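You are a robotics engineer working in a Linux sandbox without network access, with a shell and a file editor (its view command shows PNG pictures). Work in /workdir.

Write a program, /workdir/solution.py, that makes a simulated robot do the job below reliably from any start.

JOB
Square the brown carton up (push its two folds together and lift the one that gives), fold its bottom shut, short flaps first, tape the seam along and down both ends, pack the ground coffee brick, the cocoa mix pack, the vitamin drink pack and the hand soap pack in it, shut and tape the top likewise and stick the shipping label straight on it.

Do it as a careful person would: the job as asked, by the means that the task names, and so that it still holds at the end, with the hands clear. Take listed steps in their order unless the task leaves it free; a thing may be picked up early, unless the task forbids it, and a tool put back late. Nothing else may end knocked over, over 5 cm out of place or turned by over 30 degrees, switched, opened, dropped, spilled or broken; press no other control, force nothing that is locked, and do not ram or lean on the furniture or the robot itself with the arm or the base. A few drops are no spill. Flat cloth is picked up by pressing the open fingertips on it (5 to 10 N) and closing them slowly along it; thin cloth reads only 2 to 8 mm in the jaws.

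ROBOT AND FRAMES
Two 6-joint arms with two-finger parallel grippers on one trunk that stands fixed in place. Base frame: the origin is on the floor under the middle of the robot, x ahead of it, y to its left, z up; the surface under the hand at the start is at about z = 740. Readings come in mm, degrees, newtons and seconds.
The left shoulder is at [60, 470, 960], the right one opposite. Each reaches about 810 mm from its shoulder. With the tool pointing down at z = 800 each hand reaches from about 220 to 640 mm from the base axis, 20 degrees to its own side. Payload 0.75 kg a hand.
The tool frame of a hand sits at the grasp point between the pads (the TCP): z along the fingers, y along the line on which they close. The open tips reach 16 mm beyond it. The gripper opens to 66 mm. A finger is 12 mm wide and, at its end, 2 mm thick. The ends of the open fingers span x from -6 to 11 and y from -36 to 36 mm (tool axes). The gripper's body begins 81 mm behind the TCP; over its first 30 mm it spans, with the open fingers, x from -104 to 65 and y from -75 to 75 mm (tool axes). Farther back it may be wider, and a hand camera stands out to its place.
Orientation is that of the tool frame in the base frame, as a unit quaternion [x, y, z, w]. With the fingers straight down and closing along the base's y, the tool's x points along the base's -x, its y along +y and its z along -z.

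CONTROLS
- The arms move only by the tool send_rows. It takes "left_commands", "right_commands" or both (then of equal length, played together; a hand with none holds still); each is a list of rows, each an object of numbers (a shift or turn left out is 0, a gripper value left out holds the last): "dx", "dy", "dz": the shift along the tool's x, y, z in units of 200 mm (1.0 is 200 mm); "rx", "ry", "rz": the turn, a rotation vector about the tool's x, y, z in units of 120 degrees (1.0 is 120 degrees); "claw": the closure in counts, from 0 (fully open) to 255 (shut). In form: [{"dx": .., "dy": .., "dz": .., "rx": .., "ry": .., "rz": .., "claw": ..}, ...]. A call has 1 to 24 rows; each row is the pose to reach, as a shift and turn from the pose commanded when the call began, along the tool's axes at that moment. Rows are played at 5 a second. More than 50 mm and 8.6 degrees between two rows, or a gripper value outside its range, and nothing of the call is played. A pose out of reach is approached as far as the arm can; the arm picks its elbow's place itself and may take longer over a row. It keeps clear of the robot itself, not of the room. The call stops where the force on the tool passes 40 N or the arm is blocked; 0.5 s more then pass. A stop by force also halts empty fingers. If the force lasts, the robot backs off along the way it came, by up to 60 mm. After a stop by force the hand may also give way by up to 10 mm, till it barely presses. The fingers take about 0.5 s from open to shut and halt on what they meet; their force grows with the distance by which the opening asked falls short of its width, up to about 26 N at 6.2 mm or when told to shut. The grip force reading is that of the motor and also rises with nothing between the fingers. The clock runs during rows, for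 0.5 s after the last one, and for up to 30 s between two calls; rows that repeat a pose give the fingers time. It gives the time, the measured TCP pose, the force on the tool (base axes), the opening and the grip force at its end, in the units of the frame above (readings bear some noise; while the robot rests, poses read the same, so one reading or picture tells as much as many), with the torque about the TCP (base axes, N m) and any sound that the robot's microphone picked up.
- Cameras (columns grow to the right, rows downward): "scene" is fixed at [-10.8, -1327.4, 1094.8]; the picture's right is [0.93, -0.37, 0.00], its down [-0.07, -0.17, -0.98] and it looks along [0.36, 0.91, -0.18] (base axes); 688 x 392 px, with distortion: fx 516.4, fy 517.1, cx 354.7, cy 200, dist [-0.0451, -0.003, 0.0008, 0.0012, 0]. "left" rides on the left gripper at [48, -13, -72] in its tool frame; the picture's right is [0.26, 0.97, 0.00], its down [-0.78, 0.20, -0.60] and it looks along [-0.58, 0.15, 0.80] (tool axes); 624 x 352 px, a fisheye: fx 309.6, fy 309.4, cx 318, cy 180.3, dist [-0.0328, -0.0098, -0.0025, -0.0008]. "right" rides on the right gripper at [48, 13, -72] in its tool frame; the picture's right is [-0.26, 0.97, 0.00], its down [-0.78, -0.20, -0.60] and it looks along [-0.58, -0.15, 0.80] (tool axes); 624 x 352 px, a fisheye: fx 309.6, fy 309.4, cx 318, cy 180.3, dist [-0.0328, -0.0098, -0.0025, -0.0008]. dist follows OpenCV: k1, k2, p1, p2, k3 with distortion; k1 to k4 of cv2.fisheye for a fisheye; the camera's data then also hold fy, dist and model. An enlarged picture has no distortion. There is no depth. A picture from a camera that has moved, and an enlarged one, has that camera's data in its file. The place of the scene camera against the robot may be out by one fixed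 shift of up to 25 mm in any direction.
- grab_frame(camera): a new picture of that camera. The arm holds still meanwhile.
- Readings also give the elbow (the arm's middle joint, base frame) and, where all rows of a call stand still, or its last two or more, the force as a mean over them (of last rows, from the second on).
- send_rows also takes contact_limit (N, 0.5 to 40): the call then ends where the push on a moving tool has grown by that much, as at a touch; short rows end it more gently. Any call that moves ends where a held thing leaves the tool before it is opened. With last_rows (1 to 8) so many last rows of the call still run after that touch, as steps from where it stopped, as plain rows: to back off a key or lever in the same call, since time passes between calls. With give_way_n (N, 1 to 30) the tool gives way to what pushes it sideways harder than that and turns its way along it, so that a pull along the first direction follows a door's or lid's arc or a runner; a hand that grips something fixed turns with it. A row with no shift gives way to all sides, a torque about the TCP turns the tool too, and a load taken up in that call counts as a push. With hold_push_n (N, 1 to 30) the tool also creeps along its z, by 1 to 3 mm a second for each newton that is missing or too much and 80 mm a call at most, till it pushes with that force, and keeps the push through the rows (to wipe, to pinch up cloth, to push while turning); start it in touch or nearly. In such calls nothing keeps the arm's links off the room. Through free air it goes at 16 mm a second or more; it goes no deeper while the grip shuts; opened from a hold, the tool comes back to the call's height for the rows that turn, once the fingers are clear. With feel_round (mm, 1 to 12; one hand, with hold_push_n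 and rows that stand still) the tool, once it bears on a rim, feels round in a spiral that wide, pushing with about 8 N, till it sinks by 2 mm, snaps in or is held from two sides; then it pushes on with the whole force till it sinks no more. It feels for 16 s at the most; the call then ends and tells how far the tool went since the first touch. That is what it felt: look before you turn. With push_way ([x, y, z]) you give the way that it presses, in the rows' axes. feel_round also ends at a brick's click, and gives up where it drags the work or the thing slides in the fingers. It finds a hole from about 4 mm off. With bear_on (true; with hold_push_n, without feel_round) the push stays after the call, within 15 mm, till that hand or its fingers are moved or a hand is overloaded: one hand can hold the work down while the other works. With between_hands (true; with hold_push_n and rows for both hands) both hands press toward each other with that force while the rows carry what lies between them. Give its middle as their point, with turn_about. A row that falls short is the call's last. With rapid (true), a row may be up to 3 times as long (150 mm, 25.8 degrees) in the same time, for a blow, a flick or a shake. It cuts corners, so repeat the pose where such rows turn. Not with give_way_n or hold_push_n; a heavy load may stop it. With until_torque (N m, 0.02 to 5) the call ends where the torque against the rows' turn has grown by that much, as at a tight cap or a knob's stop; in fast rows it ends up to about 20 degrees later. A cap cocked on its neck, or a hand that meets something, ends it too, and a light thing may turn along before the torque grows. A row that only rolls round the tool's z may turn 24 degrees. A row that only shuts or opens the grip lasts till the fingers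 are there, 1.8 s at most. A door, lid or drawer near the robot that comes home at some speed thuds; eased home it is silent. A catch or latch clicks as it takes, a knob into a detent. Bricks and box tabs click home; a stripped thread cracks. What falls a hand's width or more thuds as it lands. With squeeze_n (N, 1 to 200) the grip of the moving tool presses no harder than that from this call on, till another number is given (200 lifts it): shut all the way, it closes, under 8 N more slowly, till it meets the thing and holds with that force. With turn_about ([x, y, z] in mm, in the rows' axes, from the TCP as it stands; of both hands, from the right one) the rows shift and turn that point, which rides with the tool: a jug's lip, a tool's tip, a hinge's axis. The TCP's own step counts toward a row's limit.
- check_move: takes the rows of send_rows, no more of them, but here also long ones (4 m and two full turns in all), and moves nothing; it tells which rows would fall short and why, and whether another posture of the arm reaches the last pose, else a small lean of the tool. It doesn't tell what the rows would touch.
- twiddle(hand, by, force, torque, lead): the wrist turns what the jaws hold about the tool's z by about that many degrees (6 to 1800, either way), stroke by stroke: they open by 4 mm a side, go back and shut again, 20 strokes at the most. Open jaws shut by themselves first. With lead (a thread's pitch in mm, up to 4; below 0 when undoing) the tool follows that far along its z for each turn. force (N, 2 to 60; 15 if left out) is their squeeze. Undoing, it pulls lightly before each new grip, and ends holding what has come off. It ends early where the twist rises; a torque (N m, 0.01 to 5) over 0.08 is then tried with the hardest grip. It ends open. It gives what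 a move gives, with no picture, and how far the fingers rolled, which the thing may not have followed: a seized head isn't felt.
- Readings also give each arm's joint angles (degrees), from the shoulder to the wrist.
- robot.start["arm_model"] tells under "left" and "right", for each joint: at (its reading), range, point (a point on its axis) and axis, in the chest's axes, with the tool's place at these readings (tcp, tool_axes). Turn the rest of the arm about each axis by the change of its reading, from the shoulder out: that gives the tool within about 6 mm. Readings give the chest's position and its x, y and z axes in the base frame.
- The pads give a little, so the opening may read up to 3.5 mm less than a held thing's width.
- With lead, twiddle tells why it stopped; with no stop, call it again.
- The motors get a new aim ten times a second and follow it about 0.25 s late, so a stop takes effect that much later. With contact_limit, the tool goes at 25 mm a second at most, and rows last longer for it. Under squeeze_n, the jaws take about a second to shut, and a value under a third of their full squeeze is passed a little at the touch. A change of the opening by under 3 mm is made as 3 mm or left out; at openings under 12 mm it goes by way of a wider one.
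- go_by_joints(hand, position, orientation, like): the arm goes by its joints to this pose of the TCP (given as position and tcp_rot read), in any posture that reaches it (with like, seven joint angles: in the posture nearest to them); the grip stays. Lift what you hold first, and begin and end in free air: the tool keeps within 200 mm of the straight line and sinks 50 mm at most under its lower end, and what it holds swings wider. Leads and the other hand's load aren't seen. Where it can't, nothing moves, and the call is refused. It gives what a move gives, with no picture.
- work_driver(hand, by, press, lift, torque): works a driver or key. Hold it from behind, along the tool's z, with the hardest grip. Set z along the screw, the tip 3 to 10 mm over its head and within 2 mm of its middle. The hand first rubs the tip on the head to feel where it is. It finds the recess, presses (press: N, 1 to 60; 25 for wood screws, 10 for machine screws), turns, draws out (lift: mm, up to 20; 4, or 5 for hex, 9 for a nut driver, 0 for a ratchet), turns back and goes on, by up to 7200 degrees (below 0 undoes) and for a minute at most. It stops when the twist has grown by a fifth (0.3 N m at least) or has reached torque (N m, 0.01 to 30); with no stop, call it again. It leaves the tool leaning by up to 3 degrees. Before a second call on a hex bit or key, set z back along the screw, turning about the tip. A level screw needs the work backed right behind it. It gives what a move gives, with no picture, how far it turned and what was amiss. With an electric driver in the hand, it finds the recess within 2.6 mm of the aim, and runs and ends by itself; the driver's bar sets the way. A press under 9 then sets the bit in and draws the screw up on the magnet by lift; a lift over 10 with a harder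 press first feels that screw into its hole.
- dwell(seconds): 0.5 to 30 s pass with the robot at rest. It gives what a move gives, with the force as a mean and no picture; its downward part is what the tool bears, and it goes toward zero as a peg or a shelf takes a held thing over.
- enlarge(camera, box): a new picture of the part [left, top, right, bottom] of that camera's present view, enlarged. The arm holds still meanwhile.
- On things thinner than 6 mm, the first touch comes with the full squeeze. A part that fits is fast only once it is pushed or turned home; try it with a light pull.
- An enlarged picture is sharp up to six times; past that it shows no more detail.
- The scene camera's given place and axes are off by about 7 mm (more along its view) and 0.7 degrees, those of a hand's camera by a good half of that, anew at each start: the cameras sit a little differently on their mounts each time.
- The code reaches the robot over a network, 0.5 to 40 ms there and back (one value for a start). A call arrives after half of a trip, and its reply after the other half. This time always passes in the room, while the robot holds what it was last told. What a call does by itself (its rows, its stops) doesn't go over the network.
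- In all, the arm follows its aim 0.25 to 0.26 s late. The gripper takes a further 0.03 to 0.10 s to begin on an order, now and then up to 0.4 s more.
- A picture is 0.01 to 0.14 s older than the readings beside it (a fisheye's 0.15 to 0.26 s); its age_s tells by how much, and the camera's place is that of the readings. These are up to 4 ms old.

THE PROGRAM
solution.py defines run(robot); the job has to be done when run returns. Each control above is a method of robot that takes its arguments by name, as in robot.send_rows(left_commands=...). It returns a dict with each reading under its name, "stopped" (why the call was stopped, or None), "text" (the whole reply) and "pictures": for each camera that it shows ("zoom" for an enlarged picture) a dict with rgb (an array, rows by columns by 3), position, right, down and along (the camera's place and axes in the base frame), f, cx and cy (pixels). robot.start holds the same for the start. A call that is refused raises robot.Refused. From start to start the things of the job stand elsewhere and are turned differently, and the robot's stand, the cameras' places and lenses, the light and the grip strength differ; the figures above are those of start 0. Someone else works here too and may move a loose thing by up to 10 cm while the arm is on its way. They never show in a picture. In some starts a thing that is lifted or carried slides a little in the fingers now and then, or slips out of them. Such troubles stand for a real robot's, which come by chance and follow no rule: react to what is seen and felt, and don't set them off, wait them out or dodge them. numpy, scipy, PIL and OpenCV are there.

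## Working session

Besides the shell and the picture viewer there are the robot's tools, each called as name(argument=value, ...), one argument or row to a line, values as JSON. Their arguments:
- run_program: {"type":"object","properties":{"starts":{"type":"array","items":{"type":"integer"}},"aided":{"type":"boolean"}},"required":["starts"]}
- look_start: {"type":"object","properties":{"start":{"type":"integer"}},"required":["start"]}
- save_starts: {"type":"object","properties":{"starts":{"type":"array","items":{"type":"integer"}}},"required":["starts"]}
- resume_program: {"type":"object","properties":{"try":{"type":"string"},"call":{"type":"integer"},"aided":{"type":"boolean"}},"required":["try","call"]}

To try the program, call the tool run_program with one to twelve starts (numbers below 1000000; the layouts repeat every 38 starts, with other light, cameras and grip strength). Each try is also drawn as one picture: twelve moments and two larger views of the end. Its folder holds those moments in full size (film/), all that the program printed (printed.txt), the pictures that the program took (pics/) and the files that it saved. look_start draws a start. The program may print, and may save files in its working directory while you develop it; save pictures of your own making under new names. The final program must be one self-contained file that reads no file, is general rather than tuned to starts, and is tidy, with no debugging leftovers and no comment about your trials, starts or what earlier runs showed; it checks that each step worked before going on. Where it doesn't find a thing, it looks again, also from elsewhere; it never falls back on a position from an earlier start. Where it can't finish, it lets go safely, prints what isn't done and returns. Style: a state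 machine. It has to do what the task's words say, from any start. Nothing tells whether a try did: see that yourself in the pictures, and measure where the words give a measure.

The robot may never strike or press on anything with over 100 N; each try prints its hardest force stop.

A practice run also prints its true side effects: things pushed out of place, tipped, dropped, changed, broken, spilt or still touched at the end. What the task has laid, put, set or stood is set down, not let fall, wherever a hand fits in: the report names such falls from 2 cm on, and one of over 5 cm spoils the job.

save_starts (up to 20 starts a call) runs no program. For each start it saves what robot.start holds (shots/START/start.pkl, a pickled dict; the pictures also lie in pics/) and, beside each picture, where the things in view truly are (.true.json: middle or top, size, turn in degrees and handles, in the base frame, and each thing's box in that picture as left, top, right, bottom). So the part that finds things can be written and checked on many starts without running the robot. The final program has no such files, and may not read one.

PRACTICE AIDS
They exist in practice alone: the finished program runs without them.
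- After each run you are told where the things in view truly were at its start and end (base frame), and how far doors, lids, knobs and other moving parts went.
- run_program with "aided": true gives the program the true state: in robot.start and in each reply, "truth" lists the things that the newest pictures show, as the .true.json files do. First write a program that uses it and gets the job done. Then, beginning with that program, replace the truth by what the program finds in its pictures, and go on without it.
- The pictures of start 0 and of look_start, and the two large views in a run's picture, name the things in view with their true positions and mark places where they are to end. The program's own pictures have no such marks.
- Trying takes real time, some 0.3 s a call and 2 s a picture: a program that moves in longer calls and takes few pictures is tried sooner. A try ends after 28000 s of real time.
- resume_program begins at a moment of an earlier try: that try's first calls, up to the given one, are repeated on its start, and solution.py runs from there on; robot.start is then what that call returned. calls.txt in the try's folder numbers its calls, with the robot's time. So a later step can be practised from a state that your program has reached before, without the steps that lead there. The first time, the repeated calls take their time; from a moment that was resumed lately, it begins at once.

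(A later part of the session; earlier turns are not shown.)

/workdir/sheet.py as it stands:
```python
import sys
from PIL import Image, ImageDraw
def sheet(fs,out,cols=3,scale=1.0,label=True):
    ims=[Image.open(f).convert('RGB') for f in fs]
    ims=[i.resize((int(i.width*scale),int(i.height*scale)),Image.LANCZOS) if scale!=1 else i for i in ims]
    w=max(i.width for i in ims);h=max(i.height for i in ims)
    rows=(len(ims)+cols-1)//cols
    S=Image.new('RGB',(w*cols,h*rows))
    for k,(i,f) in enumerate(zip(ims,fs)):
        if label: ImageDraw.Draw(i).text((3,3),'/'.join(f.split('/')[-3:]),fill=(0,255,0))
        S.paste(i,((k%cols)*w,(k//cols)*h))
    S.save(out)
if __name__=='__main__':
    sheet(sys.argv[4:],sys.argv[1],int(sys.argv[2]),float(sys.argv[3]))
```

```bash
cd /workdir; ls; cat build.sh sh.sh
```

```text
an
build.sh
dev
dry.py
pics
runs
sh.sh
sheet.py
shots
showtrue.py
solution.py
src
start0
#!/bin/bash
cd /workdir; cat src/[a-z]_*.py > dev/job.py; python3 -c "import ast;ast.parse(open('/workdir/dev/job.py').read())"; wc -l dev/job.py
#!/bin/bash
# usage: sh.sh [cols] [scale] : newest run's prints + sheet of its v_ pictures
d=$(ls -d /workdir/runs/* | sort | tail -1); echo $d; cat $d/out.txt $d/printed.txt | cut -c1-260
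python3 -c "from PIL import Image; Image.new('RGB',(28,28)).save('/workdir/pics/s.png')"
ls $d/v_*.png >/dev/null 2>&1 && python3 /workdir/sheet.py /workdir/pics/s.png ${1:-3} ${2:-0.8} $d/v_*.png
```

```bash
cd /workdir; cat src/a_geometry.py src/b_things.py
```

```text
"""Squares a flat carton, tapes its bottom, packs it, tapes its top and labels it.

The job is a state machine (class Job, at the end). Before it come the geometry, the model of the
things, the arms' motion and the measurements that are made in the hand cameras' pictures.
Lengths are in mm, angles in degrees and forces in N; a pose is a 4 x 4 matrix in the base frame.
"""
import copy
import math
from collections import namedtuple

import cv2
import numpy as np
from scipy.spatial.transform import Rotation

X, Y, Z = np.eye(3)
LEFT, RIGHT = "left", "right"
SIDES = (LEFT, RIGHT)
SIGN = {LEFT: 1, RIGHT: -1}
TABLE = 740.0


class Trouble(Exception):
    """A step did not go as planned."""


# ---------------------------------------------------------------------------------------------
# Geometry
# ---------------------------------------------------------------------------------------------

def vec(*values):
    return np.array(values, float)


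def norm(v):
    return float(np.linalg.norm(v))


def unit(v):
    return np.asarray(v, float) / norm(v)


def sincos(angle):
    return math.sin(math.radians(angle)), math.cos(math.radians(angle))


def wrap(angle, period=360):
    return (angle + period / 2) % period - period / 2


def rot(axis, angle):
    x, y, z = unit(axis)
    s, c = sincos(angle)
    k = 1 - c
    return np.array([[c + x * x * k, x * y * k - z * s, x * z * k + y * s],
                     [x * y * k + z * s, c + y * y * k, y * z * k - x * s],
                     [x * z * k - y * s, y * z * k + x * s, c + z * z * k]])


def turn_vector(R):
    return np.degrees(Rotation.from_matrix(R).as_rotvec())


def turn_matrix(v):
    return rot(v, norm(v)) if norm(v) > 1e-9 else np.eye(3)


def pose(place=(0, 0, 0), R=None):
    M = np.eye(4)
    M[:3, 3] = place
    if R is not None:
        M[:3, :3] = R
    return M


def flat_pose(x, y, yaw, z=TABLE):
    return pose((x, y, z), rot(Z, yaw))


def yaw_of(M):
    return math.degrees(math.atan2(M[1, 0], M[0, 0]))


def inv(M):
    return pose(-M[:3, :3].T @ M[:3, 3], M[:3, :3].T)


def at(M, points):
    return np.asarray(points, float) @ M[:3, :3].T + M[:3, 3]


def shift(M, by):
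    return pose(M[:3, 3] + by, M[:3, :3])


def backed(M, distance):
    """The tool pose M drawn back along the fingers."""
    return shift(M, -distance * M[:3, 2])


def about(M, point, axis, angle):
    R = rot(axis, angle)
    return pose(point + R @ (M[:3, 3] - point), R @ M[:3, :3])


def aim(z, x):
    """The orientation with this z axis whose x axis is nearest to x."""
    z = unit(z)
    x = unit(x - z * (x @ z))
    return np.column_stack([x, np.cross(z, x), z])


def leant(toward, angle, x):
    """Fingers down, with the hand's body leant toward a level direction."""
    s, c = sincos(angle)
    return aim(-s * unit(toward) - c * Z, x)


def placed(point, R, tool_point):
    """The tool pose with orientation R that puts a point of the tool at the given place."""
    return pose(point - R @ tool_point, R)


def gap_between(A, B):
    cosine = (np.trace(A[:3, :3].T @ B[:3, :3]) - 1) / 2
    return norm(A[:3, 3] - B[:3, 3]), math.degrees(math.acos(min(1.0, max(-1.0, cosine))))


def between(A, B, shares):
    turn = turn_vector(A[:3, :3].T @ B[:3, :3])
    return [pose(A[:3, 3] + (B[:3, 3] - A[:3, 3]) * t, A[:3, :3] @ turn_matrix(turn * t)) for t in shares]


def box(M, x, y, z):
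    """A box that spans the given ranges in frame M, as (pose of its middle, half sizes)."""
    ranges = np.array([x, y, z], float)
    return M @ pose(ranges.mean(1)), np.abs(ranges[:, 1] - ranges[:, 0]) / 2


def rod(a, b, radius):
    """A square bar from a to b."""
    R = aim(b - a, X if abs(unit(b - a)[0]) < 0.8 else Y)
    return box(pose(a, R), (-radius, radius), (-radius, radius), (0, norm(b - a)))


def skin(boxes, step=20):
    """Points all over the surface of the boxes."""
    points = []
    for M, half in boxes:
        axes = [np.linspace(-1, 1, max(2, int(math.ceil(2 * h / step)) + 1)) for h in half]
        grid = np.stack(np.meshgrid(*axes), -1).reshape(-1, 3)
        points.append(at(M, grid[np.abs(grid).max(1) > 0.999] * half))
    return np.concatenate(points)


def clearance(points, boxes):
    """The least distance from the points to the boxes, below zero where one is inside."""
    least = 1e4
    for M, half in boxes:
        d = np.abs((points - M[:3, 3]) @ M[:3, :3]) - half
        deepest = d.max(1)
        near = deepest < least
        if near.any():
            least = min(least, (np.linalg.norm(np.maximum(d[near], 0), axis=1) + np.minimum(deepest[near], 0)).min())
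    return least


def hidden(eye, points, boxes, slack=1.0):
    """Which points have a box between them and the eye."""
    way = points - eye
    end = 1 - slack / np.linalg.norm(way, axis=1)
    blocked = np.zeros(len(points), bool)
    for M, half in boxes:
        start = (eye - M[:3, 3]) @ M[:3, :3]
        along = way @ M[:3, :3]
        along = np.where(np.abs(along) < 1e-9, 1e-9, along)
        a, b = (-half - start) / along, (half - start) / along
        enter, leave = np.minimum(a, b).max(1), np.maximum(a, b).min(1)
        blocked |= (enter < leave) & (leave > 0) & (enter < end)
    return blocked


# ---------------------------------------------------------------------------------------------
# Kinematics
# ---------------------------------------------------------------------------------------------

SHOULDER = {LEFT: vec(60, 470, 960), RIGHT: vec(60, -470, 960)}
UPPER_ARM, FOREARM, WRIST_TO_TCP = vec(60, 0, 300), 300.0, 200.0
JOINT_RANGE = np.array([[-175, 175], [-104, 70], [2, 178], [-175, 175], [-105, 126], [-175, 175]], float)
TOOL_AXES = np.array([[0, 0, 1], [0, 1, 0], [-1, 0, 0]], float)
TIP = vec(2.5, 0, 16)


def links(side, q):
    """The tool's pose, and a point on each joint's axis with that axis."""
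    s = -SIGN[side]
    R0 = rot(Z, s * q[0])
    elbow = SHOULDER[side] + R0 @ rot(Y, q[1]) @ UPPER_ARM
    R2 = R0 @ rot(Y, q[1] + q[2] - 90)
    wrist = elbow + FOREARM * R2[:, 0]
    R3 = R2 @ rot(X, s * q[3])
    R5 = R3 @ rot(Y, q[4]) @ rot(X, s * q[5])
    points = np.array([SHOULDER[side], SHOULDER[side], elbow, wrist, wrist, wrist])
    axes = np.array([s * Z, R0[:, 1], R0[:, 1], s * R2[:, 0], R3[:, 1], s * R5[:, 0]])
    return pose(wrist + WRIST_TO_TCP * R5[:, 0], R5 @ TOOL_AXES), points, axes


def forward(side, q):
    return links(side, q)[0]


def jacobian(side, q):
    """The tool's shift (mm) and turn (rad) for one rad at each joint."""
    tool, points, axes = links(side, q)
    return np.vstack([np.cross(axes, tool[:3, 3] - points).T, axes.T])


def inverse(side, M):
    """The two sets of joint angles for a tool pose; none if it is out of reach."""
    s = -SIGN[side]
    w = M[:3, 3] - WRIST_TO_TCP * M[:3, 2] - SHOULDER[side]
    upper, d = norm(UPPER_ARM), norm(w)
    if not 30 < d < upper + FOREARM - 0.1:
        return []
    bend = math.degrees(math.atan2(UPPER_ARM[0], UPPER_ARM[2]))
    q0 = math.degrees(math.atan2(w[1], w[0]))
    q1 = 90 - bend - math.degrees(math.asin(w[2] / d) + math.acos((upper**2 + d**2 - FOREARM**2) / (2 * upper * d)))
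    q2 = 180 + bend - math.degrees(math.acos((upper**2 + FOREARM**2 - d**2) / (2 * upper * FOREARM)))
    R = (rot(Z, q0) @ rot(Y, q1 + q2 - 90)).T @ M[:3, :3] @ TOOL_AXES.T
    q3 = math.degrees(math.atan2(R[1, 0], -R[2, 0]))
    q4 = math.degrees(math.acos(min(1.0, max(-1.0, R[0, 0]))))
    q5 = math.degrees(math.atan2(R[0, 1], R[0, 2]))
    return [vec(s * q0, q1, q2, s * q3, q4, s * q5), vec(s * q0, q1, q2, s * wrap(q3 + 180), -q4, s * wrap(q5 + 180))]


def joint_margin(q):
    return float(np.minimum(q - JOINT_RANGE[:, 0], JOINT_RANGE[:, 1] - q).min())


def reach(side, M):
    """How far the wrist is from the shoulder."""
    return norm(M[:3, 3] - WRIST_TO_TCP * M[:3, 2] - SHOULDER[side])


def nominal_mount(side):
    s = SIGN[side]
    return pose((48, -13 * s, -72), aim(vec(-0.58, 0.15 * s, 0.8), vec(0.26 * s, 0.97, 0)))


def finger_boxes(M, opening, spare=0.0):
    sections = (((16, 0), (-6, 11), 7), ((0, -20), (-12, 15), 15), ((-20, -40), (-17, 20), 28),
                ((-40, -81), (-22, 24), 35))
    return [box(M, (x[0] - spare, x[1] + spare), (s * (opening / 2 - spare), s * (opening / 2 + thick + spare)),
                (z[0] + spare, z[1])) for s in (-1, 1) for z, x, thick in sections]


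def hand_boxes(M, opening):
    return finger_boxes(M, opening) + [
        box(M, (-30, 30), (-75, 75), (-81, -108)),      # rail
        box(M, (-104, -30), (-23, 23), (-81, -138)),    # housing
        box(M, (30, 65), (-26, 26), (-62, -111)),       # camera
        box(M, (-38, 38), (-38, 38), (-108, -225))]     # wrist


# ---------------------------------------------------------------------------------------------
# The things
# ---------------------------------------------------------------------------------------------

# A part is a box. Its kind tells which outline a picture shows of it: "solid" (its silhouette),
# "sheet" (its broad face), "disc" (the circle on its top) or None; its tint names its colour.
Part = namedtuple("Part", "place half kind tint")


def part(M, x, y, z, kind=None, tint=None):
    return Part(*box(M, x, y, z), kind, tint)


def span(size):
    return -size / 2, size / 2


class Thing:
    """Something whose place is measured. Its first three values are x, y and yaw."""

    name = tint = top = None
    period = 360

    def __init__(self, *values):
        self.values = vec(*values)

    def frame(self, values=None):
        return flat_pose(*(self.values if values is None else values)[:3])

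    def parts(self, values):
        raise NotImplementedError

    def boxes(self, values=None):
        return [(p.place, p.half) for p in self.parts(self.values if values is None else values)]

    def doubt(self):
        """How far each value may be from where it is expected."""
        return vec(40, 40, 20)

    def changed(self, values):
        twin = copy.copy(self)
        twin.values = np.array(values, float)
        return twin


class Pack(Thing):
    period = 180

    def __init__(self, name, tint, size):
        super().__init__(0, 0, 0)
        self.name, self.tint, self.size = name, tint, size
        self.floor = TABLE

    @property
    def top(self):
        return self.floor + self.size[2]

    def frame(self, values=None):
        return flat_pose(*(self.values if values is None else values), self.floor)

    def parts(self, values):
        return [part(self.frame(values), span(self.size[0]), span(self.size[1]), (0, self.size[2]), "solid", self.tint)]


class Feeder(Thing):
    """The label feeder. Its frame is under the label's middle, with x from the free end into the feeder."""

    name, tint, top, period = "label feeder", "white", TABLE + 75.5, 180
    LABEL = (114, 76)

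    def __init__(self):
        super().__init__(0, 0, 0)
        self.has_label = True

    def parts(self, values):
        M = self.frame(values)
        label = part(M, span(self.LABEL[0]), span(self.LABEL[1]), (75, 75.5), "sheet", self.tint)
        return [part(M, (-33, 85), span(120), (0, 74))] + [label] * self.has_label


class Gun(Thing):
    """The tape gun. Its frame is in the roller's middle, with x from the handle toward the roller."""

    name, tint, top = "tape gun", "red", TABLE + 52
    WEIGHT, CENTRE = 4.1, vec(-125, 48, 0)

    def __init__(self):
        super().__init__(0, 0, 0)

    def frame(self, values=None):
        return flat_pose(*(self.values if values is None else values), TABLE + 29)

    def parts(self, values):
        M = self.frame(values)
        roll = M @ pose((-103, 58.5, 0))
        return [part(roll, span(76), span(76), (23, 25), "disc", self.tint),
                part(M, (-295, -167), (23, 45), span(32), "solid", self.tint),
                part(roll, span(100), span(100), (-29, 22)),
                part(M, (-50, 11), (-11, 30), span(56))]


class Carton(Thing):
    """The carton. Its values: x, y, yaw, the angle between its walls, and the inward angles of the four upper flaps.

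    Lying, its frame is under the front wall's middle, with x toward the fold that gives and y toward the top
    flaps. Standing, it is under the carton's middle, with x along the seam, away from the robot.
    """

    name, tint, top, period = "carton", "card", TABLE + 10, 180
    LENGTH, WIDTH, HEIGHT, FLAP, BOARD = 220, 150, 101, 76, 3.6
    WALL, FAR, NEAR, LEFT_FLAP, RIGHT_FLAP = 3, 4, 5, 6, 7

    def __init__(self):
        super().__init__(0, 0, 0, 2, 0, 0, 0, 0)
        self.stance = "flat"    # then "tube" (lying), "upturned" (standing on its top flaps) and "upright"

    def lies(self):
        return self.stance in ("flat", "tube")

    def rim(self):
        """The height of the upper long flaps' hinges over the table."""
        return self.HEIGHT + (2.5 if self.stance == "upright" else self.FLAP)

    def mouth(self, values=None):
        """The frame in the middle between the upper long flaps' hinges, or, lying, between the bottom flaps'."""
        values = self.values if values is None else values
        if not self.lies():
            return self.frame(values) @ pose(self.rim() * Z)
        s, c = sincos(values[self.WALL])
        middle = (c * self.WIDTH / 2, -self.HEIGHT / 2, self.BOARD + s * self.WIDTH / 2)
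        return self.frame(values) @ pose(middle, rot(X, 90))

    def doubt(self):
        return np.r_[40, 40, 20, {"flat": [0] * 5, "tube": [20] + [0] * 4}.get(self.stance, [8] + [20] * 4)]

    def hinges(self, values=None):
        """For each upper flap, its hinge's frame (x along it, y inward, z up) and its wall's length."""
        values = self.values if values is None else values
        s, c = sincos(values[self.WALL])
        along, across, mouth = X * self.LENGTH / 2, vec(c, s, 0) * self.WIDTH / 2, self.mouth(values)
        sides = {self.FAR: (along - 4 * Z, across), self.NEAR: (-along - 4 * Z, -across),
                 self.LEFT_FLAP: (across, -along), self.RIGHT_FLAP: (-across, along)}
        return {flap: (mouth @ pose(middle, aim(Z, half)) @ pose(-self.BOARD / 2 * Y), 2 * norm(half))
                for flap, (middle, half) in sides.items()}

    def parts(self, values):
        parts, board = [], span(self.BOARD)
        for flap, (hinge, length) in self.hinges(values).items():
            height = self.HEIGHT - (0 if length > self.WIDTH + 1 else 8)
            upper = hinge @ pose(R=rot(X, -values[flap]))
            lower = hinge @ pose(-height * Z, rot(X, 90 if self.stance == "upright" else 0))
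            parts += [part(hinge, span(length), board, (-height, 0), "sheet", self.tint),
                      part(upper, span(length - 6), board, (0, self.FLAP), "sheet", self.tint),
                      part(lower, span(length - 6), board, (-self.FLAP, 0), "sheet", self.tint)]
        return parts
```

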